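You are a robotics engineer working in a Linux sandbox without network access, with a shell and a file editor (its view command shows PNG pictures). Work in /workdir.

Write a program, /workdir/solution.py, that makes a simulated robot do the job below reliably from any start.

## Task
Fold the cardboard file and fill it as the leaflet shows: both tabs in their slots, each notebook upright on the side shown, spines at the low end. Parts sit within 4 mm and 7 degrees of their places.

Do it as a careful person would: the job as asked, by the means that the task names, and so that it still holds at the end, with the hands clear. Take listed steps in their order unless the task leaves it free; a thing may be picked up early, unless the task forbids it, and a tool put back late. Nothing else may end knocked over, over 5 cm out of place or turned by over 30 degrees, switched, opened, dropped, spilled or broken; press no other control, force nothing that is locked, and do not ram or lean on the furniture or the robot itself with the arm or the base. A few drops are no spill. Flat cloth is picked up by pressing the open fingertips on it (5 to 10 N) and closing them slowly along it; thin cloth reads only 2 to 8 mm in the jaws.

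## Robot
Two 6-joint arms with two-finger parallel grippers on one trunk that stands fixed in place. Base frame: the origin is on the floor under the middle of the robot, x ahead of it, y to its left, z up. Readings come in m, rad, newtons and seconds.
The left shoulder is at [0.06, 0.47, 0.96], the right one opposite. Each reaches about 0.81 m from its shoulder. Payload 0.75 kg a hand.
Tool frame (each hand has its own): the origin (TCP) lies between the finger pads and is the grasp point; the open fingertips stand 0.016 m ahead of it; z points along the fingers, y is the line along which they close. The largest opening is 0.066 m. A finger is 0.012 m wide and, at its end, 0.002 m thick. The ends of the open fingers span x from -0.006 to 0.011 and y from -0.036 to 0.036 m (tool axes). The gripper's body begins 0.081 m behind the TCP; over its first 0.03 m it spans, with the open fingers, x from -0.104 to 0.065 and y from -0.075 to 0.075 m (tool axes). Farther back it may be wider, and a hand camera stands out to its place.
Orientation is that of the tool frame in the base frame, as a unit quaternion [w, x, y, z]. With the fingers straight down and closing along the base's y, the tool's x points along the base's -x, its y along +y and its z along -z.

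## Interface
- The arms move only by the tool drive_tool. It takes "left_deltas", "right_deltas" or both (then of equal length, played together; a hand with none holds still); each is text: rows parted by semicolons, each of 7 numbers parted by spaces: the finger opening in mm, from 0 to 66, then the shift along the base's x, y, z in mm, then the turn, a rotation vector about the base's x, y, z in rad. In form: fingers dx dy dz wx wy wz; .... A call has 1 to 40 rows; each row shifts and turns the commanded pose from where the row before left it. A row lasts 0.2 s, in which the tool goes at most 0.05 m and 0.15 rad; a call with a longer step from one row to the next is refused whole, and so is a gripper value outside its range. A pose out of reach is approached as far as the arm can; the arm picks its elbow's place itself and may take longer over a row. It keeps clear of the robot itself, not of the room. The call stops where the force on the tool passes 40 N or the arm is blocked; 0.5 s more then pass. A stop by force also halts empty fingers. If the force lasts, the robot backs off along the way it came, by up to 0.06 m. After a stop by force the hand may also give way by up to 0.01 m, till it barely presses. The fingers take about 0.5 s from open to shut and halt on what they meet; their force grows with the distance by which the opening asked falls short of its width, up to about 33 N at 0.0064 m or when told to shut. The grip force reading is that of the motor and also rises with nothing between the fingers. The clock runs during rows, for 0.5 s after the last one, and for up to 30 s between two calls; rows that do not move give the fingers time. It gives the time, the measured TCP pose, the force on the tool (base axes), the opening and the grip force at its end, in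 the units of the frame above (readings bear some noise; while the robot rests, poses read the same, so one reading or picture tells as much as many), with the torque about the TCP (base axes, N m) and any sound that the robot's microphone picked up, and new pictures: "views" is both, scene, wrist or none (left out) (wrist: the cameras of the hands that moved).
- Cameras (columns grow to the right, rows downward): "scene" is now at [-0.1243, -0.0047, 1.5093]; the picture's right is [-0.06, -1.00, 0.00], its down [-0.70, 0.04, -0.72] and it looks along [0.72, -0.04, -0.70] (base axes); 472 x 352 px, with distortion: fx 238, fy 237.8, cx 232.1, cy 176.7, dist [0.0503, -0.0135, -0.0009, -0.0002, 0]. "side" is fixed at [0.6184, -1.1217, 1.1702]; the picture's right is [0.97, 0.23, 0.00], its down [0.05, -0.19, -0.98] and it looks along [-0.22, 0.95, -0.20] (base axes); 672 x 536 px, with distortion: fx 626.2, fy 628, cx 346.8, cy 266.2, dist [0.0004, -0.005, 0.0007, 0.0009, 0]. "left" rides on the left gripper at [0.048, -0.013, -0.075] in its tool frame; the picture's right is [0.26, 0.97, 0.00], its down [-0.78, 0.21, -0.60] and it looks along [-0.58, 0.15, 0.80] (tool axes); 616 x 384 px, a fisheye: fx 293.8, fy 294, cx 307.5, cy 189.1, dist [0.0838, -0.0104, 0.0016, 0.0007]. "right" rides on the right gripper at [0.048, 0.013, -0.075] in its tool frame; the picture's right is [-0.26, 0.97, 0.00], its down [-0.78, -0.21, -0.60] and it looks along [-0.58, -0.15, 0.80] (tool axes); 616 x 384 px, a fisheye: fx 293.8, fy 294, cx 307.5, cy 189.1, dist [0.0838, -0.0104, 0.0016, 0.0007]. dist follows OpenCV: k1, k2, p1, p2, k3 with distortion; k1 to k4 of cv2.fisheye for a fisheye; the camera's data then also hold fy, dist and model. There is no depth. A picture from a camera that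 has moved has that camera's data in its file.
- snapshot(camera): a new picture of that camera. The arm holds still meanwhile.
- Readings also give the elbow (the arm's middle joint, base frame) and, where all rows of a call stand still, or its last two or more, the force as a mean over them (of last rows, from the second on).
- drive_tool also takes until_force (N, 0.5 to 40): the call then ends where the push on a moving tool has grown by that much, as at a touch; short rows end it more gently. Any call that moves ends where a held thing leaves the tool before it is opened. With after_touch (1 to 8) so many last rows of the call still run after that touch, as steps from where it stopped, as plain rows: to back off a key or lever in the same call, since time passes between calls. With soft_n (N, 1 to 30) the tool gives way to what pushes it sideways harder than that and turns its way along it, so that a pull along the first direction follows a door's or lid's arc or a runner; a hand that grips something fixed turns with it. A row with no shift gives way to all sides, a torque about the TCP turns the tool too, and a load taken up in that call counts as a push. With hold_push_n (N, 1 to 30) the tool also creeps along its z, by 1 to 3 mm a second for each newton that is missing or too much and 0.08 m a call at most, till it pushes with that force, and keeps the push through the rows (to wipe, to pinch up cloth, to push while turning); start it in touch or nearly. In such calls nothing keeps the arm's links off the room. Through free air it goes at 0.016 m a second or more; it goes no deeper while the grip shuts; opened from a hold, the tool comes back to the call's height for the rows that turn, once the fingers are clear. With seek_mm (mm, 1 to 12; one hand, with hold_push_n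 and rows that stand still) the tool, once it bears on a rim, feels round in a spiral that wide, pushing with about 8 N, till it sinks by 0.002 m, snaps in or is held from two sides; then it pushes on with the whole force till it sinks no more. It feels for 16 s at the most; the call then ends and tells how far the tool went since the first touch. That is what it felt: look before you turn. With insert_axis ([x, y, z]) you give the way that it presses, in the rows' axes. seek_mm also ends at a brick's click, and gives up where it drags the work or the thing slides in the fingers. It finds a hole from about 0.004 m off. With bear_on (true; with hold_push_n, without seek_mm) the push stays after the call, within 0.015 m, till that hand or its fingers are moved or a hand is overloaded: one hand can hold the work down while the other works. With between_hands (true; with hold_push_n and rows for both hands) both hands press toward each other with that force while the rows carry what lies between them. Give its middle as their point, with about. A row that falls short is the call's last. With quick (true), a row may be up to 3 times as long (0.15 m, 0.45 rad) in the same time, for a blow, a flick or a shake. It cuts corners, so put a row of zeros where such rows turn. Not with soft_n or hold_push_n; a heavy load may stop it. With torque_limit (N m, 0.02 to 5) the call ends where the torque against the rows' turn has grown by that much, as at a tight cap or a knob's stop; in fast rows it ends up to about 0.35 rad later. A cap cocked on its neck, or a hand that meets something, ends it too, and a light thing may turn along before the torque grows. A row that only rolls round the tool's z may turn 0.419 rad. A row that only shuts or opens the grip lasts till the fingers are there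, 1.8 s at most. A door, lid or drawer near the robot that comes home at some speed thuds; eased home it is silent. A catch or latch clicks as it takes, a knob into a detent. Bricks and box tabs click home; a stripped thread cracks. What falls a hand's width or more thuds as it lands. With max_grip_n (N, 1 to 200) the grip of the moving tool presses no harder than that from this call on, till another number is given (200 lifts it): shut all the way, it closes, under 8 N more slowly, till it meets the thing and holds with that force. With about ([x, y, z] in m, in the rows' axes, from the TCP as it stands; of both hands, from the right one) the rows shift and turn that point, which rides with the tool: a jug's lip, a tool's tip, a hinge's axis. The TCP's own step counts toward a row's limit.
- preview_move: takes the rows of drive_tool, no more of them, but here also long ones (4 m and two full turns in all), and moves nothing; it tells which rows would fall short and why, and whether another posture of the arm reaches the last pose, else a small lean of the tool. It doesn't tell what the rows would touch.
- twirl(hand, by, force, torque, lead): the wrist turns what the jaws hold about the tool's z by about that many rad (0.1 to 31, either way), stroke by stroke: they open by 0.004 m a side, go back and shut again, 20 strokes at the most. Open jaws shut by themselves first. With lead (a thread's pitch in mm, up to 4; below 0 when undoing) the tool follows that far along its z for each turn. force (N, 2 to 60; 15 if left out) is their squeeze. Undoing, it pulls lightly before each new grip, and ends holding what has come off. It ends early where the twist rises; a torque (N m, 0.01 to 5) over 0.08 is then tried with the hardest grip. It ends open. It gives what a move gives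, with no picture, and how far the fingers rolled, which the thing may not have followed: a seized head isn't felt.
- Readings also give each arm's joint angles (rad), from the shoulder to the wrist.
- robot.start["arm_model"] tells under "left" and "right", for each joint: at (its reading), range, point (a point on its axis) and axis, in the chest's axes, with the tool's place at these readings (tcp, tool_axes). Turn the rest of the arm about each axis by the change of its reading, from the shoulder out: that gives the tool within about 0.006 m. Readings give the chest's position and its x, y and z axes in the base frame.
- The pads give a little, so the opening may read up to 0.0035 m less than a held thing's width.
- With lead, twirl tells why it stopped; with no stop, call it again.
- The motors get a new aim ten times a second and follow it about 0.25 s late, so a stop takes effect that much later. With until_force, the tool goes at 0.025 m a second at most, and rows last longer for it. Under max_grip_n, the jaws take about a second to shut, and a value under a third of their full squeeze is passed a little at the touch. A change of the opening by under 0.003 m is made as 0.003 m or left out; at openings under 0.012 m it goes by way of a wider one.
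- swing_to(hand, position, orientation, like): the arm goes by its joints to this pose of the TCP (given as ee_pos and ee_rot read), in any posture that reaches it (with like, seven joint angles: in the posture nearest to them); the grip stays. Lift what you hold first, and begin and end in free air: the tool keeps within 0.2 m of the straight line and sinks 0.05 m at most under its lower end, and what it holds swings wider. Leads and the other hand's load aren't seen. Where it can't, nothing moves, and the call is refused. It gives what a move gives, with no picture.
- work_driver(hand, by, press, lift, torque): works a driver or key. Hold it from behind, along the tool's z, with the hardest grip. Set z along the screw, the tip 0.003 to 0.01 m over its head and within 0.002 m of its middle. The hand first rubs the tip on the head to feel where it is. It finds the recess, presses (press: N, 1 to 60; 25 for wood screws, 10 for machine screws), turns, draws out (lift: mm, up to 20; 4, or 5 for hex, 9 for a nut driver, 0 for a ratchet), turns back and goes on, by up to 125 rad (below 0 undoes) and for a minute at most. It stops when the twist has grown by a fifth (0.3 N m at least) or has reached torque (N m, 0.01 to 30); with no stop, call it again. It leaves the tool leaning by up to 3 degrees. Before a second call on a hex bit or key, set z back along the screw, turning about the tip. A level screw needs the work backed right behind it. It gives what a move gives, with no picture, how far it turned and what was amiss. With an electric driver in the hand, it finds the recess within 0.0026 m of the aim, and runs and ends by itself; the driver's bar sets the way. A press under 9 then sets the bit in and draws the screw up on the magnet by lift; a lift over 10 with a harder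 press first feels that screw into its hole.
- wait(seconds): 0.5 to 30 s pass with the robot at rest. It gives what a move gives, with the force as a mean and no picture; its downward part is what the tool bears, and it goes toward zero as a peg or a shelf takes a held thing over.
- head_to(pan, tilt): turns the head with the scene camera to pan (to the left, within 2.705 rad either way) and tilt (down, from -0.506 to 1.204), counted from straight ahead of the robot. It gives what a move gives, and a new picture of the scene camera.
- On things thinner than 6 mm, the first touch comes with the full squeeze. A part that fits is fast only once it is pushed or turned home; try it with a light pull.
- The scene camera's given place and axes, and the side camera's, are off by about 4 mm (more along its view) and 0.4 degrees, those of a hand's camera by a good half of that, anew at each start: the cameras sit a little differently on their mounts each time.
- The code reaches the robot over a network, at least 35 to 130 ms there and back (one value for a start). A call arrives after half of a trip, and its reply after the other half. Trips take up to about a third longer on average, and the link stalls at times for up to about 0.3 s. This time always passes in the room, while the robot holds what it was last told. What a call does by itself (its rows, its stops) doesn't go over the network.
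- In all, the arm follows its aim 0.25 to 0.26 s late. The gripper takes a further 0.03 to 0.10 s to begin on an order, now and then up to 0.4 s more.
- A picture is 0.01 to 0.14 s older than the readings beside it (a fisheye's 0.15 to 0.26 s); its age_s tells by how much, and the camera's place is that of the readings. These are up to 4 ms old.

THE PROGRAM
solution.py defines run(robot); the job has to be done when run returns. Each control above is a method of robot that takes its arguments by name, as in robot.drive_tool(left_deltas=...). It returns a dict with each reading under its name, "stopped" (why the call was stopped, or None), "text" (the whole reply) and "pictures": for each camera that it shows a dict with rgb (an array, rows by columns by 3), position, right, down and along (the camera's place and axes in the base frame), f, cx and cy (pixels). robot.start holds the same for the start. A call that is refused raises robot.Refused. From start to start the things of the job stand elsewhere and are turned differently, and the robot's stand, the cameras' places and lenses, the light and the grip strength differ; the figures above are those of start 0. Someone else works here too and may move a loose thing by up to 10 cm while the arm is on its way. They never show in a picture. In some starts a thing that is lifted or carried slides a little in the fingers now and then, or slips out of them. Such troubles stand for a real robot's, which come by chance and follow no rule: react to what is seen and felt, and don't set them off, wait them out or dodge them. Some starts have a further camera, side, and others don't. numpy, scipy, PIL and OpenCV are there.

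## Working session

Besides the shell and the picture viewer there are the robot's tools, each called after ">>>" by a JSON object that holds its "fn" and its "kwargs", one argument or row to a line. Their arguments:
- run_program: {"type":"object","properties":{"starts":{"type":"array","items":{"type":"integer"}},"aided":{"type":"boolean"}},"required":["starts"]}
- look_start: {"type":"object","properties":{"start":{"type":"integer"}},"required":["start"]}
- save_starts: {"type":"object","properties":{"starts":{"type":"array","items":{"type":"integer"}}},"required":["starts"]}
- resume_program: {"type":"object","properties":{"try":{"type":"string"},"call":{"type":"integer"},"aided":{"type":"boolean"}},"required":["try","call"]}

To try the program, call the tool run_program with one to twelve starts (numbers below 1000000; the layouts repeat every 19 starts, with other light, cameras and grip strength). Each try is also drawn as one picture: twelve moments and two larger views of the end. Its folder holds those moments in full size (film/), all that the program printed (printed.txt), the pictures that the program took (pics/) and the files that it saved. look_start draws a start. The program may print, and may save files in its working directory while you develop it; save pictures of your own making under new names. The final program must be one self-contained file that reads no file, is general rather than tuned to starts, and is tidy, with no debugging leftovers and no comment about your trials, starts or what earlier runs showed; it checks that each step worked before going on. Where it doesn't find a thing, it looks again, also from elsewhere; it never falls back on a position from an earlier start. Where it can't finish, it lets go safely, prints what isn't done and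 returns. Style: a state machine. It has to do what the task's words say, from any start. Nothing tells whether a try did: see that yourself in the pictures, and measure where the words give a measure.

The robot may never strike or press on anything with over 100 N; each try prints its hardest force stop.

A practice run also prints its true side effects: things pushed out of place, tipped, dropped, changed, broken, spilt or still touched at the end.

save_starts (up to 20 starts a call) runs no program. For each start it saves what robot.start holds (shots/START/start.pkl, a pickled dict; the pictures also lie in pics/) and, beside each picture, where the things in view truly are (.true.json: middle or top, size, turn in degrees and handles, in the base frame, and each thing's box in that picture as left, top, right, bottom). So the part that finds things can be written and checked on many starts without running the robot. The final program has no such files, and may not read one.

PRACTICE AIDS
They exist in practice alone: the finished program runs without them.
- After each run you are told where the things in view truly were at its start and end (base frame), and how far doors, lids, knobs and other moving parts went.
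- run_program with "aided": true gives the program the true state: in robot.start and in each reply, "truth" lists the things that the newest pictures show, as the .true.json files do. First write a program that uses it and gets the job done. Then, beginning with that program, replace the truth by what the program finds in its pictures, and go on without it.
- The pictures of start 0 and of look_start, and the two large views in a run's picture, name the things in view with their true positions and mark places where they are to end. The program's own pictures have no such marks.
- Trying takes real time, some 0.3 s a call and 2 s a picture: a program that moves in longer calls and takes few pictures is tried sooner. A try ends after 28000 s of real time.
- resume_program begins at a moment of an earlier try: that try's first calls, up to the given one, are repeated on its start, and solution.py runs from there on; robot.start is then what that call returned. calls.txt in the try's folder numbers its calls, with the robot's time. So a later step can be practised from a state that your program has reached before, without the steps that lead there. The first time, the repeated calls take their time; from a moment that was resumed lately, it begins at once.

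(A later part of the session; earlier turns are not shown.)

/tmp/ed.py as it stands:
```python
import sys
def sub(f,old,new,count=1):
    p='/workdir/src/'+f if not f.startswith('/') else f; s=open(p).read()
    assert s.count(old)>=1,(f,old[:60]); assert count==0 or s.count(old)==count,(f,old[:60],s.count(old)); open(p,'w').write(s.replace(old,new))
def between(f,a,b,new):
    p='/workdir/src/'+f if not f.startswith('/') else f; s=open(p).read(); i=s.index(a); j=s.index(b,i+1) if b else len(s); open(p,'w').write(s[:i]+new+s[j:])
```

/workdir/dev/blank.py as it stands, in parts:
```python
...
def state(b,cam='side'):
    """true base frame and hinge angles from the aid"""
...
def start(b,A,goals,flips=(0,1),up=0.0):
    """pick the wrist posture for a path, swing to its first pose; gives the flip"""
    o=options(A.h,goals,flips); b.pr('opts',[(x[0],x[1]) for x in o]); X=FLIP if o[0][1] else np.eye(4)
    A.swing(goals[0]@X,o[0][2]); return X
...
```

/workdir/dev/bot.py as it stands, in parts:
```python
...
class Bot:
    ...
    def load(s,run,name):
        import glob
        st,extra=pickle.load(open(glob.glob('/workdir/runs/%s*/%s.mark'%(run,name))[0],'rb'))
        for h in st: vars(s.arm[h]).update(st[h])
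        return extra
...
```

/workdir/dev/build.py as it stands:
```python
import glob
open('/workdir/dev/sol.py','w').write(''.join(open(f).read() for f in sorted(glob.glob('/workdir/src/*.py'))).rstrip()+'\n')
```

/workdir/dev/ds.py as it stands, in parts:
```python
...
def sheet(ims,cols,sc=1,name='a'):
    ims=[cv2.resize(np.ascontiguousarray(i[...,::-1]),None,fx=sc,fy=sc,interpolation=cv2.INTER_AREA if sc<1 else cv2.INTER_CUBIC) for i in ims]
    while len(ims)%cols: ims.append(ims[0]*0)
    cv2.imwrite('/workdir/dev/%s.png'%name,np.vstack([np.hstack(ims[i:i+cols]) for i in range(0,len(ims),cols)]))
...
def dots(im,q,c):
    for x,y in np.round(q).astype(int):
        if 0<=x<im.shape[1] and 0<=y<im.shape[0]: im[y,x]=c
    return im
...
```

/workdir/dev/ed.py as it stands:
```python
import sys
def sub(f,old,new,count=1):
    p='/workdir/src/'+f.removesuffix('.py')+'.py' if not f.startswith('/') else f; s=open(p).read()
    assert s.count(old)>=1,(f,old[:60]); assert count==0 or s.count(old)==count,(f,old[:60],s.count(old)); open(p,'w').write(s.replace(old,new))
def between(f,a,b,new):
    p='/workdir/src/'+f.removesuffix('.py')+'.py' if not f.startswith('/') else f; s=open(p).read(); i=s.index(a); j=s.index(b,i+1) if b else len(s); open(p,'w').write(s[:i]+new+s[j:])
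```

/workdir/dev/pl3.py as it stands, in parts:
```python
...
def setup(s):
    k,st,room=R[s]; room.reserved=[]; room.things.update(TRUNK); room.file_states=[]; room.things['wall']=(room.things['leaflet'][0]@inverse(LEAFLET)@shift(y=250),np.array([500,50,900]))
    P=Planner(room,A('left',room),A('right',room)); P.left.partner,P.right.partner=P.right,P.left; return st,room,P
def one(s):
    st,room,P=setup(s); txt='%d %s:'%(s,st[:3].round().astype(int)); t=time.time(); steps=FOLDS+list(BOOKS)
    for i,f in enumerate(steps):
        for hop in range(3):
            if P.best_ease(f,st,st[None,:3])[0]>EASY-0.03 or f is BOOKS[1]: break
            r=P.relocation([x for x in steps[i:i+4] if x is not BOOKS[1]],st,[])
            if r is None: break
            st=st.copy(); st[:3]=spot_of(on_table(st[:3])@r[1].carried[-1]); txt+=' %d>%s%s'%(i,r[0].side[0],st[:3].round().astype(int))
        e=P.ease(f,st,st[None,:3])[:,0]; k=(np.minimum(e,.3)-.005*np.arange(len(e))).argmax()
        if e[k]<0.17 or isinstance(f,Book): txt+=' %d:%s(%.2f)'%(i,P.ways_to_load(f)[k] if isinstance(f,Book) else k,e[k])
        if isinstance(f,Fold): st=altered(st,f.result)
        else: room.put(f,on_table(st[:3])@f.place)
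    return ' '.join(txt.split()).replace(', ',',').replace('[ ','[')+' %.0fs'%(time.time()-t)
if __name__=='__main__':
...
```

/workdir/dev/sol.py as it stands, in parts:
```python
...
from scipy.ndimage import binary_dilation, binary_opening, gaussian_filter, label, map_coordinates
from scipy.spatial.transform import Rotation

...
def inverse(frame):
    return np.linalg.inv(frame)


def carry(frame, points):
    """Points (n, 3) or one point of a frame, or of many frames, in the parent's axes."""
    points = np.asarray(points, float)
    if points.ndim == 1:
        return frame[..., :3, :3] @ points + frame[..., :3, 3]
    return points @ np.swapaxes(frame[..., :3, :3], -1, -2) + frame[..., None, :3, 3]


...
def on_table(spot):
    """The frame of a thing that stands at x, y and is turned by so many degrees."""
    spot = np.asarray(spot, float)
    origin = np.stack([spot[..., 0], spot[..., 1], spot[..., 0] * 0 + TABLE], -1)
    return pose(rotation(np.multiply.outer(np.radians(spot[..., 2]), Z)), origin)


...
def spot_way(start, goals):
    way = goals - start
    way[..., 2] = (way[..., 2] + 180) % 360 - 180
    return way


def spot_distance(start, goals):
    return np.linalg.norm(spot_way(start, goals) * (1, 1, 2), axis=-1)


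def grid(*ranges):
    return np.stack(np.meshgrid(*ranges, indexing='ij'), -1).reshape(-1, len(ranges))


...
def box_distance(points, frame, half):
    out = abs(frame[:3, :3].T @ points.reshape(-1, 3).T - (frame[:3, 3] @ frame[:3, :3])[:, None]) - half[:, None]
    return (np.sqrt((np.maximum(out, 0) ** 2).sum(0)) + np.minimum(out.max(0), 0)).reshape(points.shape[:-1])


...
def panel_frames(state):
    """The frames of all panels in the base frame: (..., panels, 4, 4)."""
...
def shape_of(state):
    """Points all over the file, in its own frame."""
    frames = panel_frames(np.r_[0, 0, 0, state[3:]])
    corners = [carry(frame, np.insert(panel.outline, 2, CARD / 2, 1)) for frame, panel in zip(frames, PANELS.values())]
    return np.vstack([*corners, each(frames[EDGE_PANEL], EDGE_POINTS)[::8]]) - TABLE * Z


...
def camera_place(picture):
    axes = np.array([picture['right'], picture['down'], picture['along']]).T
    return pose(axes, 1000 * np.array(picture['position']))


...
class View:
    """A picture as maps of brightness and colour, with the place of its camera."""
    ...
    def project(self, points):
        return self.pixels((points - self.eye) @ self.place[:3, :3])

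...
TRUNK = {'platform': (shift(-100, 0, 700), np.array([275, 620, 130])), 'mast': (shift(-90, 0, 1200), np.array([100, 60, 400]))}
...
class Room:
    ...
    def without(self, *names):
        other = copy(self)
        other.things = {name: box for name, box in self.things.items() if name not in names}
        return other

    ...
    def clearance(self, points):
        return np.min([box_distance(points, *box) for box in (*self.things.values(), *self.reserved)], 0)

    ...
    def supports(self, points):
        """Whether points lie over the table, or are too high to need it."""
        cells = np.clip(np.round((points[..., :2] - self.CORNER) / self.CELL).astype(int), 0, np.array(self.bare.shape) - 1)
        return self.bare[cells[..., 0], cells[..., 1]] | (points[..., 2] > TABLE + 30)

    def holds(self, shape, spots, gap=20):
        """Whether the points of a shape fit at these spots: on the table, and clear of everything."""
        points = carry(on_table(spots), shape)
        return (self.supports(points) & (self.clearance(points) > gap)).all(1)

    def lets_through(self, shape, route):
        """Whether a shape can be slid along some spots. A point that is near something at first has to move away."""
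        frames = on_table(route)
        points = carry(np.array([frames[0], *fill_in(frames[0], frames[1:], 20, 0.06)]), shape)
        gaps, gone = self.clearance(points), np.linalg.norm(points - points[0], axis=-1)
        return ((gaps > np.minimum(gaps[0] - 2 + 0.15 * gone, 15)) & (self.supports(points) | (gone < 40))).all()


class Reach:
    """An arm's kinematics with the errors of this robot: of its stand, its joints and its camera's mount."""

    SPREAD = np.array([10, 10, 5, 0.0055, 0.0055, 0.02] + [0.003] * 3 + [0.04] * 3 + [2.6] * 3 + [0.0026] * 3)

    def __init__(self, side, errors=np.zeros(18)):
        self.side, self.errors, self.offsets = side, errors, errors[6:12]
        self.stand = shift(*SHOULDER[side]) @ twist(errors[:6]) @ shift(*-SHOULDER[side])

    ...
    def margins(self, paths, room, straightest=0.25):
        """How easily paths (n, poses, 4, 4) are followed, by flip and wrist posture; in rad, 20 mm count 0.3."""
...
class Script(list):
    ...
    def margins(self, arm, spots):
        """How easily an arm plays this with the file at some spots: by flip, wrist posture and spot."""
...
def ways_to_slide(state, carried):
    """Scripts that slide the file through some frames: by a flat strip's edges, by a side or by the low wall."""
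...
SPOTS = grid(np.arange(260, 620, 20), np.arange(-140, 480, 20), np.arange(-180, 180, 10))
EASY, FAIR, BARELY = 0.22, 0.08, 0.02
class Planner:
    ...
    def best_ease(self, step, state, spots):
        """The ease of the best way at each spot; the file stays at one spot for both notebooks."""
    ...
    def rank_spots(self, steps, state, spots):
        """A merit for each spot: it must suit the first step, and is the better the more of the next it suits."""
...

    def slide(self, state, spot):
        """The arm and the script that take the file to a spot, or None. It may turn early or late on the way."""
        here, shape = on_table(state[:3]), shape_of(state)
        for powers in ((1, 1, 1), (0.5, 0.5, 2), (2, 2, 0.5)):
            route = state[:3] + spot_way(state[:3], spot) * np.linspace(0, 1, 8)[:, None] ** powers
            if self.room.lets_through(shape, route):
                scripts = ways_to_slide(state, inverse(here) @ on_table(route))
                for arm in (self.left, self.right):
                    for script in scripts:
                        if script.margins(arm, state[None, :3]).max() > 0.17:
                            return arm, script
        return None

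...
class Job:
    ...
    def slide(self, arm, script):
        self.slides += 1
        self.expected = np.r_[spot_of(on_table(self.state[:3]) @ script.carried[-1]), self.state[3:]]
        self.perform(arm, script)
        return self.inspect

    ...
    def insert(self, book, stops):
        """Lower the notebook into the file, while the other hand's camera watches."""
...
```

>>> {"fn": "run_program", "kwargs": {
  "starts": [211,233,234,235],
  "aided": true
}}

```text
start 211: the program ran to its end; ended at 1617 s after 812 calls; force stops 0; side effects: none; picture: runs/095_start211/film.png
truly, at the start (base frame, m): cardboard file middle [0.435, 0.309, 0.741], turned -102.0 degrees; orange notebook middle [0.467, -0.107, 0.842], turned 20.0 degrees; green notebook middle [0.492, -0.174, 0.855], turned 20.0 degrees; blue plug middle [0.482, -0.579, 0.746], turned 0.0 degrees; green plug middle [0.58, -0.577, 0.746], turned 0.0 degrees; cardboard file first side tall ear middle [0.325, 0.223, 0.741], turned to 0.0 degrees (shut 90.0, open 0.0); cardboard file tall outer wall middle [0.402, 0.155, 0.741], turned to 0.0 degrees (shut 90.0, open 0.0); cardboard file tall wall top middle [0.389, 0.092, 0.741], turned to -0.0 degrees (shut 90.0, open 0.0); cardboard file first side middle [0.353, 0.315, 0.741], turned to -0.0 degrees (shut 90.0, open 0.0); green plug middle [0.632, -0.585, 0.746], turned 0.0 degrees; cardboard file tall inner wall middle [0.376, 0.031, 0.741], turned to -0.0 degrees (shut 90.0, open 0.0); cardboard file second side tall ear middle [0.501, 0.186, 0.741], turned to 0.0 degrees (shut 90.0, open 0.0); cardboard file second side middle [0.512, 0.281, 0.741], turned to -0.0 degrees (shut 90.0, open 0.0)
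truly, at the end (base frame, m): cardboard file middle [0.343, -0.009, 0.741], turned 10.0 degrees; orange notebook middle [0.345, -0.024, 0.835], turned 11.0 degrees; green notebook middle [0.341, 0.006, 0.848], turned 12.0 degrees; blue plug middle [0.482, -0.579, 0.746], turned 0.0 degrees; green plug middle [0.58, -0.577, 0.746], turned 0.0 degrees; green plug middle [0.632, -0.585, 0.746], turned 0.0 degrees
truly, parts that move: cardboard file first side tall ear turns from 90 (shut) to 0 (open) degrees: 0 at the start, -0.1 to 119 on the way, 89 at the end; cardboard file tall outer wall turns from 90 (shut) to 0 (open) degrees: 0 at the start, -1.1 to 90.2 on the way, 89.8 at the end; cardboard file tall wall top turns from 90 (shut) to 0 (open) degrees: -0 at the start, -0.2 to 157 on the way, 94.7 at the end; cardboard file first side turns from 90 (shut) to 0 (open) degrees: -0 at the start, -0 to 122 on the way, 90.6 at the end; cardboard file tall inner wall turns from 90 (shut) to 0 (open) degrees: -0 at the start, -0.2 to 101.1 on the way, 84.9 at the end; cardboard file second side tall ear turns from 90 (shut) to 0 (open) degrees: 0 at the start, 0 to 111.3 on the way, 89 at the end; cardboard file second side turns from 90 (shut) to 0 (open) degrees: -0 at the start, -0 to 124.4 on the way, 90.6 at the end; cardboard file low wall top turns from 90 (shut) to 0 (open) degrees: -0 at the start, -0.1 to 133.5 on the way, 87.8 at the end
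The file is folded and filled.

start 233: the program ran to its end; ended at 1596 s after 820 calls; force stops 0; side effects: none; picture: runs/095_start233/film.png
truly, at the start (base frame, m): cardboard file middle [0.419, 0.108, 0.741], turned -96.0 degrees; orange notebook middle [0.377, -0.295, 0.842], turned -5.0 degrees; green notebook middle [0.371, -0.367, 0.855], turned -5.0 degrees; cardboard file first side tall ear middle [0.319, 0.01, 0.741], turned to 0.0 degrees (shut 90.0, open 0.0); cardboard file first side middle [0.337, 0.105, 0.741], turned to -0.0 degrees (shut 90.0, open 0.0); cardboard file tall outer wall middle [0.403, -0.049, 0.741], turned to 0.0 degrees (shut 90.0, open 0.0); cardboard file tall wall top middle [0.397, -0.113, 0.741], turned to -0.0 degrees (shut 90.0, open 0.0); cardboard file second side tall ear middle [0.498, -0.008, 0.741], turned to 0.0 degrees (shut 90.0, open 0.0); cardboard file second side middle [0.499, 0.088, 0.741], turned to -0.0 degrees (shut 90.0, open 0.0); cardboard file first side low ear middle [0.372, 0.22, 0.741], turned to 0.0 degrees (shut 90.0, open 0.0); cardboard file tall inner wall middle [0.391, -0.175, 0.741], turned to -0.0 degrees (shut 90.0, open 0.0); notebook rack middle [0.374, -0.331, 0.775], turned -95.0 degrees; cardboard file low outer wall middle [0.432, 0.234, 0.741], turned to 0.0 degrees (shut 90.0, open 0.0); cardboard file second side low ear middle [0.488, 0.209, 0.741], turned to 0.0 degrees (shut 90.0, open 0.0); cardboard file low wall top middle [0.435, 0.266, 0.741], turned to -0.0 degrees (shut 90.0, open 0.0); cardboard file low inner wall middle [0.438, 0.297, 0.741], turned to -0.0 degrees (shut 90.0, open 0.0)
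truly, at the end (base frame, m): cardboard file middle [0.311, -0.001, 0.741], turned 100.0 degrees; orange notebook middle [0.327, 0.003, 0.835], turned 101.0 degrees; green notebook middle [0.296, -0.004, 0.848], turned 101.0 degrees; notebook rack middle [0.374, -0.332, 0.775], turned -95.0 degrees
truly, parts that move: cardboard file first side tall ear turns from 90 (shut) to 0 (open) degrees: 0 at the start, -2.7 to 118.4 on the way, 89 at the end; cardboard file first side turns from 90 (shut) to 0 (open) degrees: -0 at the start, -0 to 121.2 on the way, 89.3 at the end; cardboard file tall outer wall turns from 90 (shut) to 0 (open) degrees: 0 at the start, -0.8 to 90.1 on the way, 89.8 at the end; cardboard file tall wall top turns from 90 (shut) to 0 (open) degrees: -0 at the start, -0.2 to 156.7 on the way, 91.5 at the end; cardboard file second side tall ear turns from 90 (shut) to 0 (open) degrees: 0 at the start, -0.1 to 117.7 on the way, 89 at the end; cardboard file second side turns from 90 (shut) to 0 (open) degrees: -0 at the start, -0.1 to 122.7 on the way, 90.6 at the end; cardboard file first side low ear turns from 90 (shut) to 0 (open) degrees: 0 at the start, 0 to 119.7 on the way, 89 at the end; cardboard file tall inner wall turns from 90 (shut) to 0 (open) degrees: -0 at the start, -0.2 to 109.8 on the way, 88.1 at the end
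The file is folded and filled.

start 234: the program ran to its end; ended at 1809 s after 862 calls; force stops 0; side effects: none; picture: runs/095_start234/film.png
truly, at the start (base frame, m): cardboard file middle [0.437, 0.365, 0.741], turned -109.0 degrees; orange notebook middle [0.391, -0.088, 0.842], turned -34.0 degrees; green notebook middle [0.35, -0.148, 0.855], turned -34.0 degrees; blue plug middle [0.532, -0.529, 0.746], turned 0.0 degrees; cardboard file first side tall ear middle [0.317, 0.292, 0.741], turned to 0.0 degrees (shut 90.0, open 0.0); cardboard file tall outer wall middle [0.386, 0.215, 0.741], turned to 0.0 degrees (shut 90.0, open 0.0); cardboard file tall wall top middle [0.365, 0.155, 0.741], turned to -0.0 degrees (shut 90.0, open 0.0); cardboard file first side middle [0.357, 0.38, 0.741], turned to -0.0 degrees (shut 90.0, open 0.0); cardboard file second side tall ear middle [0.487, 0.234, 0.741], turned to 0.0 degrees (shut 90.0, open 0.0); cardboard file tall inner wall middle [0.344, 0.096, 0.741], turned to -0.0 degrees (shut 90.0, open 0.0); green plug middle [0.63, -0.527, 0.746], turned 0.0 degrees; cardboard file second side middle [0.511, 0.327, 0.741], turned to -0.0 degrees (shut 90.0, open 0.0); green plug middle [0.682, -0.535, 0.746], turned 0.0 degrees; cardboard file first side low ear middle [0.417, 0.485, 0.741], turned to 0.0 degrees (shut 90.0, open 0.0); cardboard file low outer wall middle [0.479, 0.484, 0.741], turned to 0.0 degrees (shut 90.0, open 0.0); cardboard file second side low ear middle [0.528, 0.447, 0.741], turned to 0.0 degrees (shut 90.0, open 0.0)
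truly, at the end (base frame, m): cardboard file middle [0.296, 0.021, 0.741], turned 50.0 degrees; orange notebook middle [0.308, 0.012, 0.835], turned 50.0 degrees; green notebook middle [0.284, 0.029, 0.848], turned 51.0 degrees; blue plug middle [0.532, -0.529, 0.746], turned 0.0 degrees; green plug middle [0.63, -0.527, 0.746], turned 0.0 degrees; green plug middle [0.682, -0.535, 0.746], turned 0.0 degrees
truly, parts that move: cardboard file first side tall ear turns from 90 (shut) to 0 (open) degrees: 0 at the start, 0 to 118.4 on the way, 89 at the end; cardboard file tall outer wall turns from 90 (shut) to 0 (open) degrees: 0 at the start, -1 to 90.8 on the way, 89.8 at the end; cardboard file tall wall top turns from 90 (shut) to 0 (open) degrees: -0 at the start, -0.2 to 156.7 on the way, 93.7 at the end; cardboard file first side turns from 90 (shut) to 0 (open) degrees: -0 at the start, -0 to 121.5 on the way, 90.6 at the end; cardboard file second side tall ear turns from 90 (shut) to 0 (open) degrees: 0 at the start, 0 to 115.7 on the way, 89 at the end; cardboard file tall inner wall turns from 90 (shut) to 0 (open) degrees: -0 at the start, -0.1 to 100.9 on the way, 86 at the end; cardboard file second side turns from 90 (shut) to 0 (open) degrees: -0 at the start, -0 to 123.7 on the way, 90.6 at the end; cardboard file first side low ear turns from 90 (shut) to 0 (open) degrees: 0 at the start, 0 to 121.2 on the way, 89 at the end
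The file is folded and filled.

start 235: the program ran to its end; ended at 1835 s after 937 calls; force stops 1, the hardest at 40 N; side effects: none; picture: runs/095_start235/film.png
truly, at the start (base frame, m): cardboard file middle [0.38, 0.31, 0.741], turned -78.0 degrees; orange notebook middle [0.413, -0.097, 0.842], turned -30.0 degrees; green notebook middle [0.377, -0.159, 0.855], turned -30.0 degrees; blue plug middle [0.432, -0.529, 0.746], turned 0.0 degrees; green plug middle [0.53, -0.527, 0.746], turned 0.0 degrees; green plug middle [0.582, -0.535, 0.746], turned 0.0 degrees; cardboard file first side middle [0.303, 0.282, 0.741], turned to -0.0 degrees (shut 90.0, open 0.0); cardboard file second side middle [0.463, 0.315, 0.741], turned to -0.0 degrees (shut 90.0, open 0.0); cardboard file first side tall ear middle [0.314, 0.187, 0.741], turned to 0.0 degrees (shut 90.0, open 0.0); cardboard file tall outer wall middle [0.412, 0.155, 0.741], turned to 0.0 degrees (shut 90.0, open 0.0); cardboard file second side tall ear middle [0.49, 0.223, 0.741], turned to 0.0 degrees (shut 90.0, open 0.0); cardboard file first side low ear middle [0.301, 0.403, 0.741], turned to 0.0 degrees (shut 90.0, open 0.0); file leaflet middle [0.647, 0.248, 0.873], turned -85.0 degrees; cardboard file second side low ear middle [0.416, 0.427, 0.741], turned to 0.0 degrees (shut 90.0, open 0.0); cardboard file low outer wall middle [0.355, 0.434, 0.741], turned to 0.0 degrees (shut 90.0, open 0.0); cardboard file low wall top middle [0.348, 0.466, 0.741], turned to -0.0 degrees (shut 90.0, open 0.0)
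truly, at the end (base frame, m): cardboard file middle [0.305, 0.022, 0.741], turned 40.0 degrees; orange notebook middle [0.315, 0.011, 0.835], turned 40.0 degrees; green notebook middle [0.296, 0.034, 0.848], turned 40.0 degrees; blue plug middle [0.432, -0.529, 0.746], turned 0.0 degrees; green plug middle [0.53, -0.527, 0.746], turned 0.0 degrees; green plug middle [0.582, -0.535, 0.746], turned 0.0 degrees; file leaflet middle [0.651, 0.247, 0.873], turned -86.0 degrees
truly, parts that move: cardboard file first side turns from 90 (shut) to 0 (open) degrees: -0 at the start, -0 to 122.2 on the way, 90.6 at the end; cardboard file second side turns from 90 (shut) to 0 (open) degrees: -0 at the start, -0 to 123.9 on the way, 90.3 at the end; cardboard file first side tall ear turns from 90 (shut) to 0 (open) degrees: 0 at the start, -1.9 to 118.9 on the way, 89 at the end; cardboard file tall outer wall turns from 90 (shut) to 0 (open) degrees: 0 at the start, -0.9 to 90.7 on the way, 89.8 at the end; cardboard file second side tall ear turns from 90 (shut) to 0 (open) degrees: 0 at the start, -1.9 to 117.6 on the way, 89 at the end; cardboard file first side low ear turns from 90 (shut) to 0 (open) degrees: 0 at the start, 0 to 120.7 on the way, 89 at the end; cardboard file second side low ear turns from 90 (shut) to 0 (open) degrees: 0 at the start, 0 to 117.1 on the way, 89 at the end; cardboard file low outer wall turns from 90 (shut) to 0 (open) degrees: 0 at the start, -1.9 to 96.8 on the way, 89.5 at the end
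The file is folded and filled.
```

```bash
cd /workdir; tail -6 /tmp/pl3.txt | sed 's/np.int64//g' | cut -c1-260; cat > dev/sm.sh <<'E'
for r in "$@"; do for d in runs/${r}*; do echo "== $d"; grep -E "RECOVER|STOP|SHORT|MOVED|REFUSED|slip|TILT|^   (orange|green)|orange:|green:|END|Error" $d/out.txt | sed -E 's/ F [0-9?\/-]+ S [0-9?\/-]+ L [0-9?\/-]+ T [0-9?\/-]+//; s/ +/ /g; s/ seen [-0-9.,]+//; s/np.int64//; s/ tilt 0.0//; s/ true//' | cut -c1-170; done; done
E
sh dev/sm.sh 095
```

```text
13 [424 199 -73]: 5>l[460 140 -30] 10>l[420 280 -30] 14>l[480 200 -90] 18>l[400 160 110] 22>l[340 80 100] 22:((88,-14),(0,160),(1))(0.32) 23:((82,-5),(0,212),(3))(0.33) 141s
14 [361 249 -67]: 1>l[480 140 -30] 7>l[460 100 0] 10>l[400 240 -40] 12>l[420 240 -40] 15>l[380 120 -100] 19>l[360 80 100] 22:((75,-16),(0,160),(1))(0.30) 23:((72,0),(0,212),(1))(0.30) 204s
15 [364 388 -85]: 4>l[420 460 -120] 7>l[340 460 -80] 12>l[460 440 -90] 16>l[440 180 -70] 18>l[380 60 -10] 18>l[340 80 -10] 18:4(-0.25) 19>l[340 80 80] 22:((30,2),(0,160),(0))(0.25) 23:((45,5),(0,212),(0))(0.32) 468s
16 [365 266 -38]: 0:0(0.11) 1:1(-0.85) 3:3(-0.13) 5>r[420 200 -20] 6>l[440 120 0] 10>l[400 240 -30] 12>l[440 80 10] 16>l[360 40 90] 22:((75,-16),(0,160),(0))(0.31) 23:((60,3),(0,212),(2))(0.30) 223s
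17 [481 318 -85]: 7>l[400 260 -50] 11>l[420 440 -120] 16>l[360 120 -120] 18>l[440 180 120] 22>l[340 100 50] 22:((75,-16),(0,160),(0))(0.31) 23:((72,0),(0,212),(0))(0.36) 284s
18 [416 318 -118]: 2>l[380 260 -60] 5>l[340 300 -110] 10>l[360 320 -90] 16>l[380 240 -70] 18>l[340 120 100] 22>l[280 20 90] 22:((15,3),(0,160),(0))(0.41) 23:((15,3),(185,156),(0))(0.40) 242s
== runs/095_start211
 49 begin @450,315,-102 REFUSED swing_to it found no way there; nothing moved
 476 latch low wall:0(0.38) @425,76,-120 click slip
 568 latch tall wall:6(0.32) @428,73,-121 slip slip slip click
 orange r2 err -0.8,0.9,0.0 yaw 0.8 
 orange held2 @-0.1,6.3,161.5 yaw -0.9 err -0.3,0.7,-0.6 yaw 0.6 
 orange held2 @0.9,6.1,148.5 yaw 0.1 tilt 1.0 err -0.7,0.6,-0.6 yaw -1.2 (file err -0.6,0.1,-0.0)
 orange l2 @-0.3,-0.4,-0.5 yaw 0.6 err -0.0,0.2,0.1 yaw -0.3 (file err -0.2,-0.7,0.3)
 710 orange:(15, 3),(0, 160),0(0.41) @358,-3,10 (file err -0.1,-0.6,0.1) (file err -0.5,-0.2,-0.1)
 orange l2 @-0.3,-0.4,-0.5 yaw 0.6 err -0.6,0.4,0.2 yaw 0.1 
 green r2 err -0.1,-1.1,-1.7 yaw 0.8 
 green held2 @-1.8,13.0,208.0 yaw -0.4 err -0.4,0.2,-0.4 yaw 0.1 
 green held2 @0.2,-3.6,147.0 yaw 0.6 err -1.1,1.1,-0.3 yaw -0.8 (file err -0.6,0.2,0.0)
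 green l2 @1.1,1.3,0.0 yaw 1.6 err -0.5,0.3,-0.4 yaw -0.8 (file err -0.5,-0.1,0.0)
 798 green:(45, 5),(0, 212),0(0.35) @358,-3,10 (file err -0.8,0.2,-0.1) (file err -0.5,0.1,0.0)
 orange l2 @-0.3,-0.4,-0.5 yaw 0.6 err -0.5,-0.4,0.3 yaw 0.4 
 green l2 @1.1,1.3,0.0 yaw 1.6 err -0.7,0.4,-0.6 yaw -0.6 
END (look) sim 1617 real 2197 cpu 467
== runs/095_start233
 472 latch low wall:0(0.41) @483,155,-108 slip slip click slip
 576 latch tall wall:0(0.34) @422,140,101 slip click
 orange r2 err -1.3,0.1,0.2 yaw 0.5 
 orange held2 @-0.4,7.5,160.5 yaw 0.6 err 0.2,-0.1,0.8 yaw -0.5 
 orange held2 @0.4,6.3,149.5 yaw 0.6 err 0.6,-0.1,-0.7 yaw -0.2 (file err 0.1,-0.4,0.2)
 orange l2 @0.9,-1.9,-0.5 yaw 0.6 err -0.1,0.0,0.1 yaw -0.3 (file err 0.5,-1.1,0.2)
 719 orange:(15, 3),(0, 160),0(0.40) @317,1,101 (file err 0.3,-0.4,-0.0) (file err 0.3,-1.0,0.4)
 orange l2 @0.9,-1.9,-0.5 yaw 0.6 err -0.2,0.8,0.2 yaw -0.2 
 green r2 err -1.8,0.2,-0.6 yaw 0.5 
 green held2 @-182.6,11.4,157.0 yaw -0.4 err 0.5,0.4,-0.3 yaw 0.2 
 green held2 @-2.3,-3.4,150.0 yaw 0.6 err 0.7,-0.3,0.3 yaw -0.5 (file err 0.2,-0.8,0.2)
 green l2 @-0.4,1.3,0.0 yaw 0.6 err 0.5,-0.4,-0.6 yaw -0.2 (file err 0.1,-0.7,0.3)
 809 green:(15, 3),(185, 156),0(0.41) @317,1,101 (file err 0.3,-0.6,0.4) (file err 0.1,-0.7,0.4)
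 orange l2 @0.9,-1.9,-0.5 yaw 0.6 err -1.3,0.9,-0.0 yaw -0.2 
 green l2 @-0.4,1.3,0.0 yaw 0.6 err 0.6,-0.2,-0.4 yaw -0.2 
END (look) sim 1596 real 2293 cpu 557
== runs/095_start234
 492 latch low wall:0(0.43) @384,224,-70 slip slip click
 599 latch tall wall:0(0.37) @405,180,100 slip slip click
 orange r2 err -0.5,-1.3,0.2 yaw -0.4 
 orange held2 @-1.6,9.1,162.5 yaw -0.6 err 0.3,0.5,-0.3 yaw -0.1 
 orange held2 @1.7,5.3,148.5 yaw 0.4 tilt 1.0 err 0.2,0.5,0.3 yaw -0.1 (file err -0.4,0.0,0.6)
 orange l2 @1.2,-0.3,-0.5 yaw 0.4 err 0.2,1.0,0.6 yaw -0.1 (file err -0.4,0.3,0.4)
 745 orange:(15, 3),(0, 160),0(0.40) @298,19,50 (file err -0.2,0.1,0.7) (file err 0.2,0.1,0.4)
 orange l2 @1.2,-0.3,-0.5 yaw 0.4 err 0.3,0.6,0.0 yaw 0.1 
 green r2 err -1.2,0.0,-1.1 yaw -0.1 
 green held2 @-0.3,14.6,213.0 yaw 0.4 tilt 1.0 err 0.3,0.7,-0.2 yaw -0.4 
 green held2 @1.8,-3.3,145.0 yaw 0.4 err 0.2,1.4,0.6 yaw -0.1 (file err 0.4,0.3,0.2)
 green l2 @2.7,-1.2,0.0 yaw 0.4 err 1.1,1.3,-0.4 yaw -0.3 (file err 0.5,0.3,0.4)
 green l2 @-1.4,0.5,0.0 yaw 1.4 err 0.1,0.8,-0.2 yaw -0.7 (file err -0.2,0.2,0.4)
 846 green:(30, 5),(0, 212),0(0.43) @298,19,50 (file err -0.4,0.0,0.6) (file err 0.1,0.2,0.4)
 orange l4 @1.2,-0.3,-0.5 yaw 0.4 err 1.1,0.5,0.2 yaw 0.3 
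 green l2 @-1.4,0.5,0.0 yaw 1.4 err 0.1,0.2,-0.4 yaw -0.8 
END (look) sim 1809 real 2394 cpu 552
== runs/095_start235
 68 lift first low ear:0(0.38) @375,307,-78 v3 STOP the force on the tool passed its limit at 40 N
 506 latch low wall:0(0.41) @364,227,-70 slip click
 571 curl tall wall:5(0.23) @442,139,70 REFUSED swing_to it found no way there; nothing moved
 646 latch tall wall:0(0.35) @423,179,121 slip slip click
 orange r4 err -0.9,0.0,-0.5 yaw -0.3 
 orange held2 @-2.8,10.9,162.5 yaw 0.1 err -0.0,0.5,-0.4 yaw -0.8 
 orange held2 @-0.4,7.5,149.5 yaw 0.1 tilt 1.0 err -0.2,0.5,-1.1 yaw -0.5 (file err -0.5,0.7,0.1)
 orange l2 @2.4,1.9,-0.5 yaw 1.2 err -0.6,0.5,-0.1 yaw -0.7 (file err -0.4,0.3,0.3)
 orange l2 @4.8,-0.2,-0.5 yaw 1.2 err 0.4,0.9,0.3 yaw -0.5 (file err -0.1,0.4,0.2)
 orange l2 @0.6,-0.5,-0.5 yaw 0.2 err 0.0,1.0,0.2 yaw -0.3 (file err 0.1,0.5,0.2)
 832 orange:(15, 3),(0, 160),0(0.37) @300,19,40 (file err -0.5,0.0,0.2) (file err 0.1,0.8,0.2)
 orange l2 @0.6,-0.5,-0.5 yaw 0.2 err -0.5,0.1,-0.0 yaw 0.2 
 green r2 err 0.1,-1.4,-0.8 yaw -0.6 
 green held2 @0.1,15.7,213.0 yaw 1.2 tilt 1.0 err -0.7,1.4,-0.5 yaw -0.8 
 green held2 @-0.9,-4.3,147.0 yaw 1.2 err 0.1,1.1,0.0 yaw -0.6 (file err -0.3,0.5,0.3)
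 green l2 @0.7,1.0,0.0 yaw 0.2 err -0.3,1.0,-0.7 yaw -0.3 (file err -0.5,0.3,0.3)
 921 green:(45, 5),(0, 212),0(0.55) @300,19,40 (file err -0.4,0.8,0.3) (file err -0.3,0.8,0.3)
 orange l3 @0.6,-0.4,-0.5 yaw 0.2 err 0.5,-0.1,0.2 yaw 0.3 
 green l2 @0.7,1.0,0.0 yaw 0.2 err -1.0,0.6,-0.5 yaw 0.2 
END (look) sim 1834 real 2486 cpu 525
```

```bash
cd /workdir; cat > dev/top.py <<'E'
from pl3 import *
def draw(room,states,extra=()):
    im=np.full((700,1100,3),255,np.uint8); f=lambda P:np.int32(np.c_[650-P[:,1],850-P[:,0]]*0.9)
    for c in np.argwhere(room.bare)*10+room.CORNER: cv2.circle(im,tuple(map(int,f(c[None])[0])),1,(200,200,200),-1)
    for n,(F,h) in room.things.items():
        if n in('wall',): continue
        cv2.polylines(im,[cv2.convexHull(f(carry(F,grid((-1,1),(-1,1),(-1,1))*h)))],True,(0,0,0),1)
    for st,c in zip(states,[(255,0,0),(0,160,0),(0,0,255),(200,0,200)]):
        for F,p in zip(panel_frames(st),PANELS.values()): cv2.polylines(im,[f(carry(F,np.insert(p.outline,2,0,1)))],True,c,1)
    for P in extra: cv2.circle(im,tuple(map(int,f(np.array([P]))[0])),2,(255,128,0),-1)
    return im
if __name__=='__main__':
    st,room,P=setup(16); sh=shape_of(st); pts=carry(on_table(st[:3]),sh)
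    print({n:round(box_distance(pts,*b).min()) for n,b in room.things.items()})
    spots=SPOTS[room.holds(sh,SPOTS)]; ok=[]
    for s in spots[np.argsort(spot_distance(spots,st[:3]))[:600]]:
        for k,pw in enumerate(((1,1,1),(.5,.5,2),(2,2,.5))):
            if room.lets_through(sh,st[:3]+spot_way(st[:3],s.astype(float))*np.linspace(0,1,8)[:,None]**pw): ok.append((*s,k)); break
    print(len(spots),len(ok),[tuple(map(int,o)) for o in ok[:12]])
    m=P.rank_spots(FOLDS[:4],st,spots); b=np.argsort(-m)[:3]; print(spots[b],m[b])
    print([P.slide(st,np.array(o[:3],float)) is not None for o in ok[:12]])
    sheet([draw(room,[st,np.r_[spots[b[0]],st[3:]]])],1,0.8)
E
python3 dev/top.py
```

```text
{'platform': 3, 'orange': 15, 'green': 81, 'rack': 1, 'leaflet': 3, ('clutter', 0): 176, ('clutter', 1): 186, 'mast': 298, 'wall': 209}
120 0 []
[[400 120 -70]
 [400 100 -70]
 [400  80 -70]] [3.7 3.7 3.7]
[]
```

View /workdir/dev/a.png

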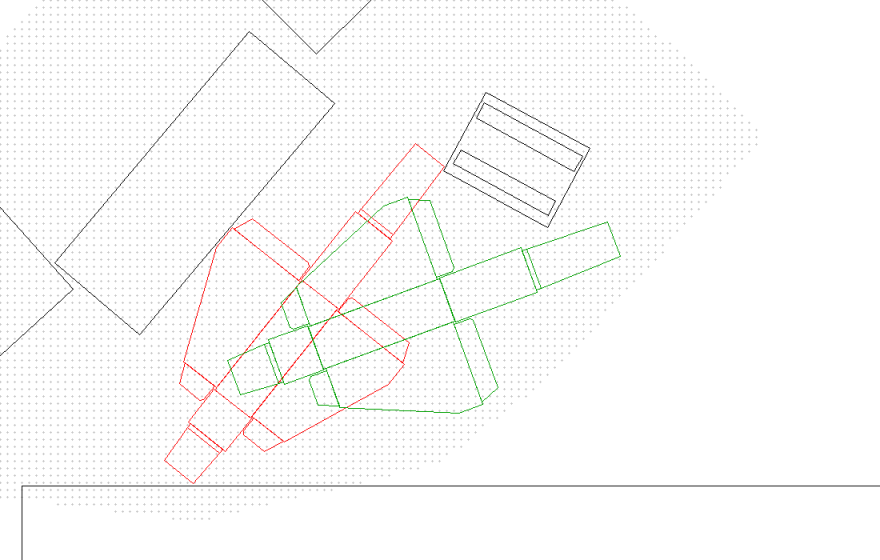

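```bash
cd /workdir; ls runs/094_start244/ runs/094_start244/film runs/094_start244/pics | head -40; python3 - <<'E'
import cv2,glob,numpy as np
fs=['start0/pics/000_side.png']+sorted(glob.glob('runs/094_start244/film/*'))[:1]
ims=[cv2.imread(f) for f in fs]; print(fs,[i.shape for i in ims])
h=536; ims=[cv2.resize(i,(int(i.shape[1]*h/i.shape[0]),h)) for i in ims]; cv2.imwrite('dev/a.png',np.hstack(ims))
E
```

```text
runs/094_start244/:
calls.txt
data.pkl
data1.pkl
data2.pkl
film
film.png
out.txt
pics
printed.txt
solution.py
start.pkl
trace.pkl

runs/094_start244/film:
00_0s.png
01_103s.png
02_195s.png
03_449s.png
04_635s.png
05_818s.png
06_1104s.png
07_1324s.png
08_1462s.png
09_1543s.png
10_1595s.png
11_1672s.png

runs/094_start244/pics:
000_left.json
000_left.png
000_right.json
000_right.png
000_scene.json
000_scene.png
000_side.json
000_side.png
006_scene.json
006_scene.png
007_scene.json
['start0/pics/000_side.png', 'runs/094_start244/film/00_0s.png'] [(536, 672, 3), (400, 640, 3)]
```

View /workdir/dev/a.png

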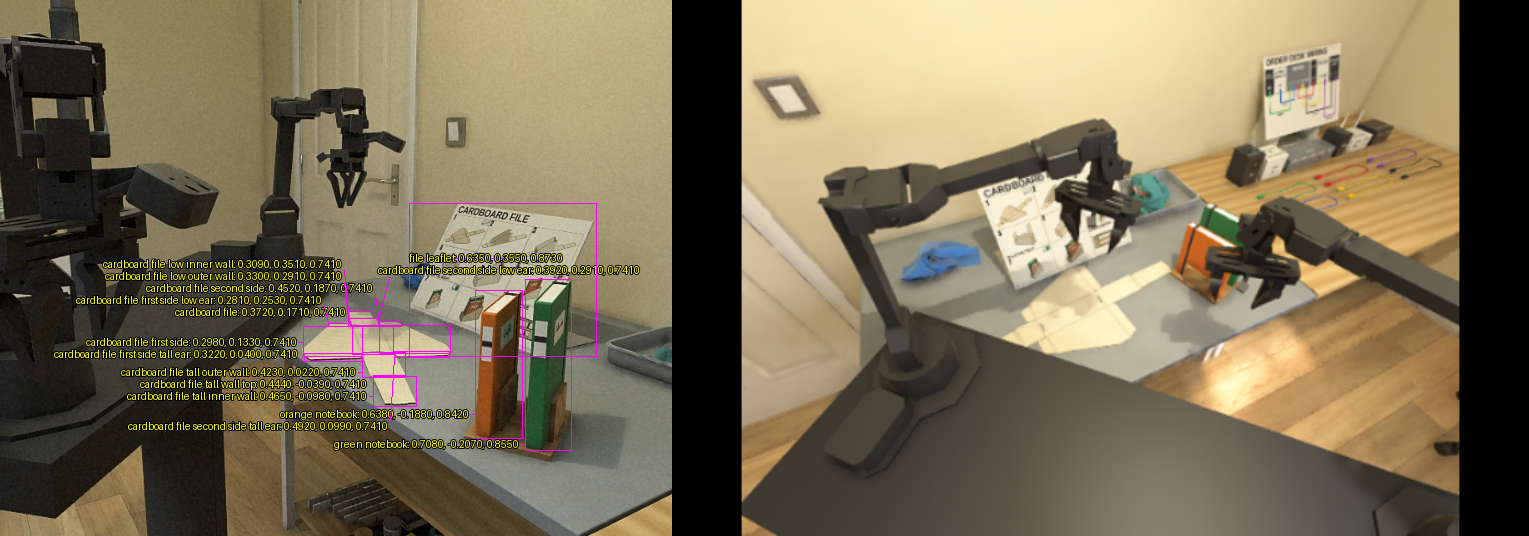

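```bash
cd /workdir; cat > dev/x1.py <<'E'
from ds import *
s=pickle.load(open('/workdir/runs/094_start247/start.pkl','rb')); ims=[]
for r in ('094_start247','094_start244','095_start211','095_start233','094_start248'):
    s=pickle.load(open('/workdir/runs/%s/start.pkl'%r,'rb')); p=s['pictures'].get('side')
    if p is None: continue
    v=View(p,camera_place(p)); im=(255*(p['rgb']/255.)**0.55).astype(np.uint8).copy()
    for z,c in((830,(255,0,0)),(790,(0,255,0)),(770,(0,0,255)),(750,(255,255,0))):
        dots(im,v.project(np.array([(175,y,z) for y in range(-620,621,15)],float)),c)
    ims.append(im[150:536,0:420])
sheet(ims[:2],2,1.7)
E
python3 dev/x1.py
```

```text
(no output)
```

View /workdir/dev/a.png

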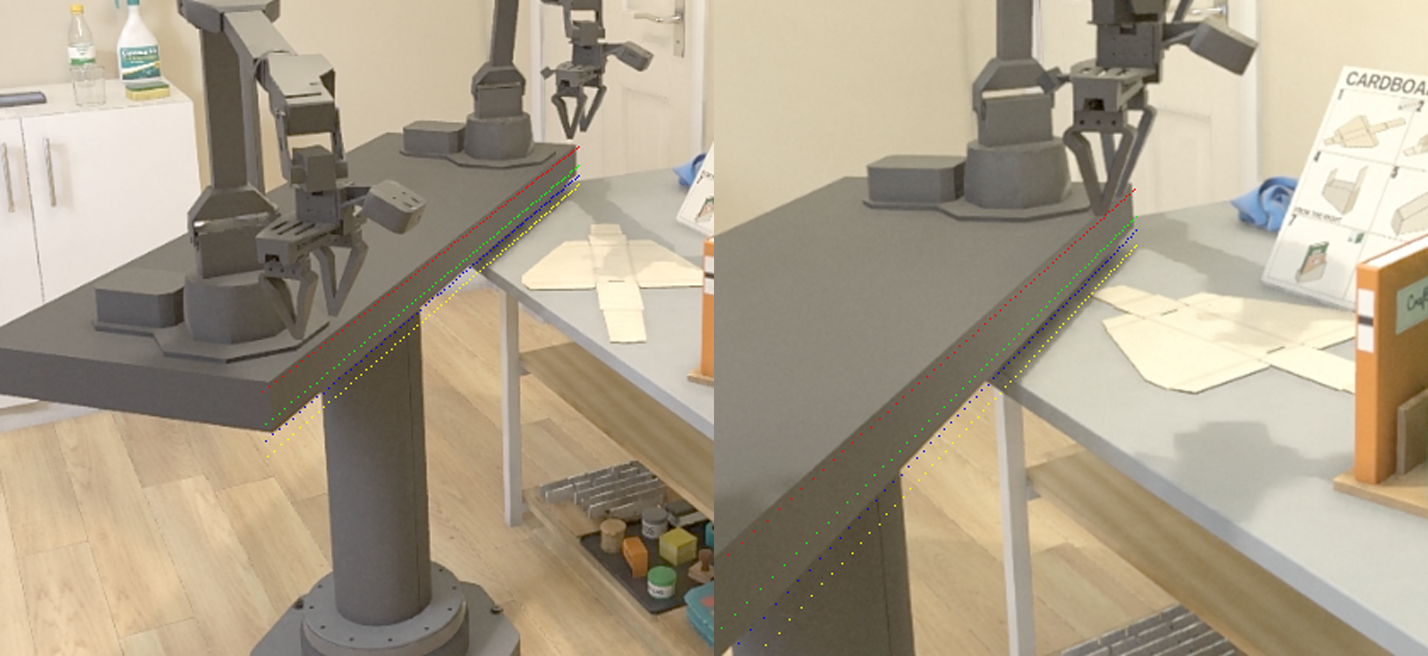

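```bash
cd /workdir; cp -r src dev/src_095; cat > dev/edit.py <<'E'
from ed import *
sub('10_base',"from scipy.spatial.transform","from scipy.sparse.csgraph import dijkstra\nfrom scipy.spatial import KDTree\nfrom scipy.spatial.transform")
between('50_room','    def lets_through','class Reach','''    def leeway(self, shape, spots):
        """How near things the points of a shape come at these spots. Flat card passes under the platform."""
        points = carry(on_table(spots), shape)
        platform = np.where(shape[:, 2] < 12, np.inf, box_distance(points, *TRUNK['platform']))
        return np.minimum(self.without('platform').clearance(points), platform)

    def lets_through(self, shape, start, goal):
        """Whether a shape can be slid straight to a spot. A point that is near something at first has to move away."""
        way = spot_way(start, goal)
        spots = start + way * np.linspace(0, 1, 3 + int(np.linalg.norm(way * (1, 1, 6)) / 20))[:, None]
        points, gaps = carry(on_table(spots), shape), self.leeway(shape, spots)
        gone = np.linalg.norm(points - points[0], axis=-1)
        return ((gaps > np.minimum(gaps[0] - 2 + 0.15 * gone, 15)) & (self.supports(points) | (gone < 40))).all()


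''')
between('70_plan','    def slide',None,'''    def roads(self, state):
        """The file's spot and those that it can be slid to, the way's length to each, and the one before it on the way."""
        shape = shape_of(state)
        spots = SPOTS[self.room.supports(carry(on_table(SPOTS), shape[::2])).all(1)]
        gaps = self.room.leeway(shape, spots).min(1)
        spots, gaps = np.vstack([state[:3], spots[gaps > 15]]), np.r_[15, gaps[gaps > 15]]
        a, b = KDTree(spots * (1, 1, 2) % 720 + 0.0, boxsize=720).query_pairs(35, output_type='ndarray').T
        first = [i for i in np.argsort(spot_distance(spots, state[:3]))[1:80] if self.room.lets_through(shape, state[:3], spots[i])]
        a, b = np.r_[a[a > 0], np.zeros(len(first), int)], np.r_[b[a > 0], first].astype(int)
        lengths = spot_distance(spots[a], spots[b]) * np.maximum(3 - np.minimum(gaps[a], gaps[b]) / 15, 1)
        return spots, *dijkstra(csr_array((lengths, (a, b)), shape=(len(spots),) * 2), False, 0, True)

    def slide(self, state, road):
        """The arm and the script that take the file along a road of spots, straight if that is free; or None."""
        if self.room.lets_through(shape_of(state), road[0], road[-1]):
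            road = road[0] + spot_way(road[0], road[-1]) * np.linspace(0, 1, 8)[:, None]
        scripts = ways_to_slide(state, inverse(on_table(road[0])) @ on_table(road))
        ways = ((arm, script) for arm in (self.left, self.right) for script in scripts)
        return next((way for way in ways if way[1].margins(way[0], road[:1]).max() > 0.17), None)

    def relocation(self, steps, state, shunned):
        """The best slide that makes the next steps easier, or else one that leads toward it; None to stay."""
        def road_to(i):
            return road_to(before[i]) + [i] if i else [0]

        spots, lengths, before = self.roads(state)
        fair = np.isfinite(lengths) & self.room.holds(shape_of(state), spots) | (lengths == 0)
        merit = np.zeros(len(spots))
        merit[fair] = self.rank_spots(steps, state, spots[fair])
        for spot in shunned:
            merit[spot_distance(spots, spot) < 70] *= 0.3
        worth = merit - 2e-4 * lengths
        better = np.flatnonzero(worth > worth[0] + 0.04)
        better = better[np.argsort(-worth[better])]
        goals = [*better[:20], *better[20:620:6]]
        if self.best_ease(steps[0], state, spots[:1])[0] < FAIR:
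            goals += [i for goal in better[:60:20] for i in road_to(goal)[-2:1:-1]]
        return next(filter(None, (self.slide(state, spots[road_to(i)]) for i in goals)), None)

''')
sub('10_base',"from scipy.sparse.csgraph","from scipy.sparse import csr_matrix\nfrom scipy.sparse.csgraph")
sub('70_plan',"csr_array","csr_matrix")
sub('70_plan',"KDTree(spots * (1, 1, 2) % 720 + 0.0, boxsize=720)","KDTree((spots * (1, 1, 2) + 360) % (3000, 3000, 720), boxsize=(3000, 3000, 720))")
E
python3 dev/edit.py && python3 dev/build.py; python3 -c "import scipy,numpy;print(scipy.__version__,numpy.__version__)"; sed -i "s/ %.0fs'%(time.time()-t)/ %.0fs'%(time.time()-t)/; s/.replace('\[ ','\[')/.replace('[ ','[').replace('np.int64','')/" dev/pl3.py; time python3 dev/pl3.py 16 15
```

```text
1.16.1 2.3.5
16 [365 266 -38]: 0>l[380 180 -80] 3>l[400 120 -70] 4>l[440 140 -80] 7>l[360 160 -70] 11>l[440 80 10] 16>l[380 20 90] 22:((75,-16),(0,160),(0))(0.31) 23:((60,3),(0,212),(2))(0.30) 65s
15 [364 388 -85]: 4>l[420 460 -120] 7>l[340 460 -80] 12>l[460 440 -90] 16>l[440 180 -70] 18>l[360 120 80] 22>l[260 40 80] 22:((15,3),(0,160),(0))(0.41) 23:((30,5),(0,212),(0))(0.54) 80s
real	1m22.405s
user	2m18.296s
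sys	0m11.199s
```

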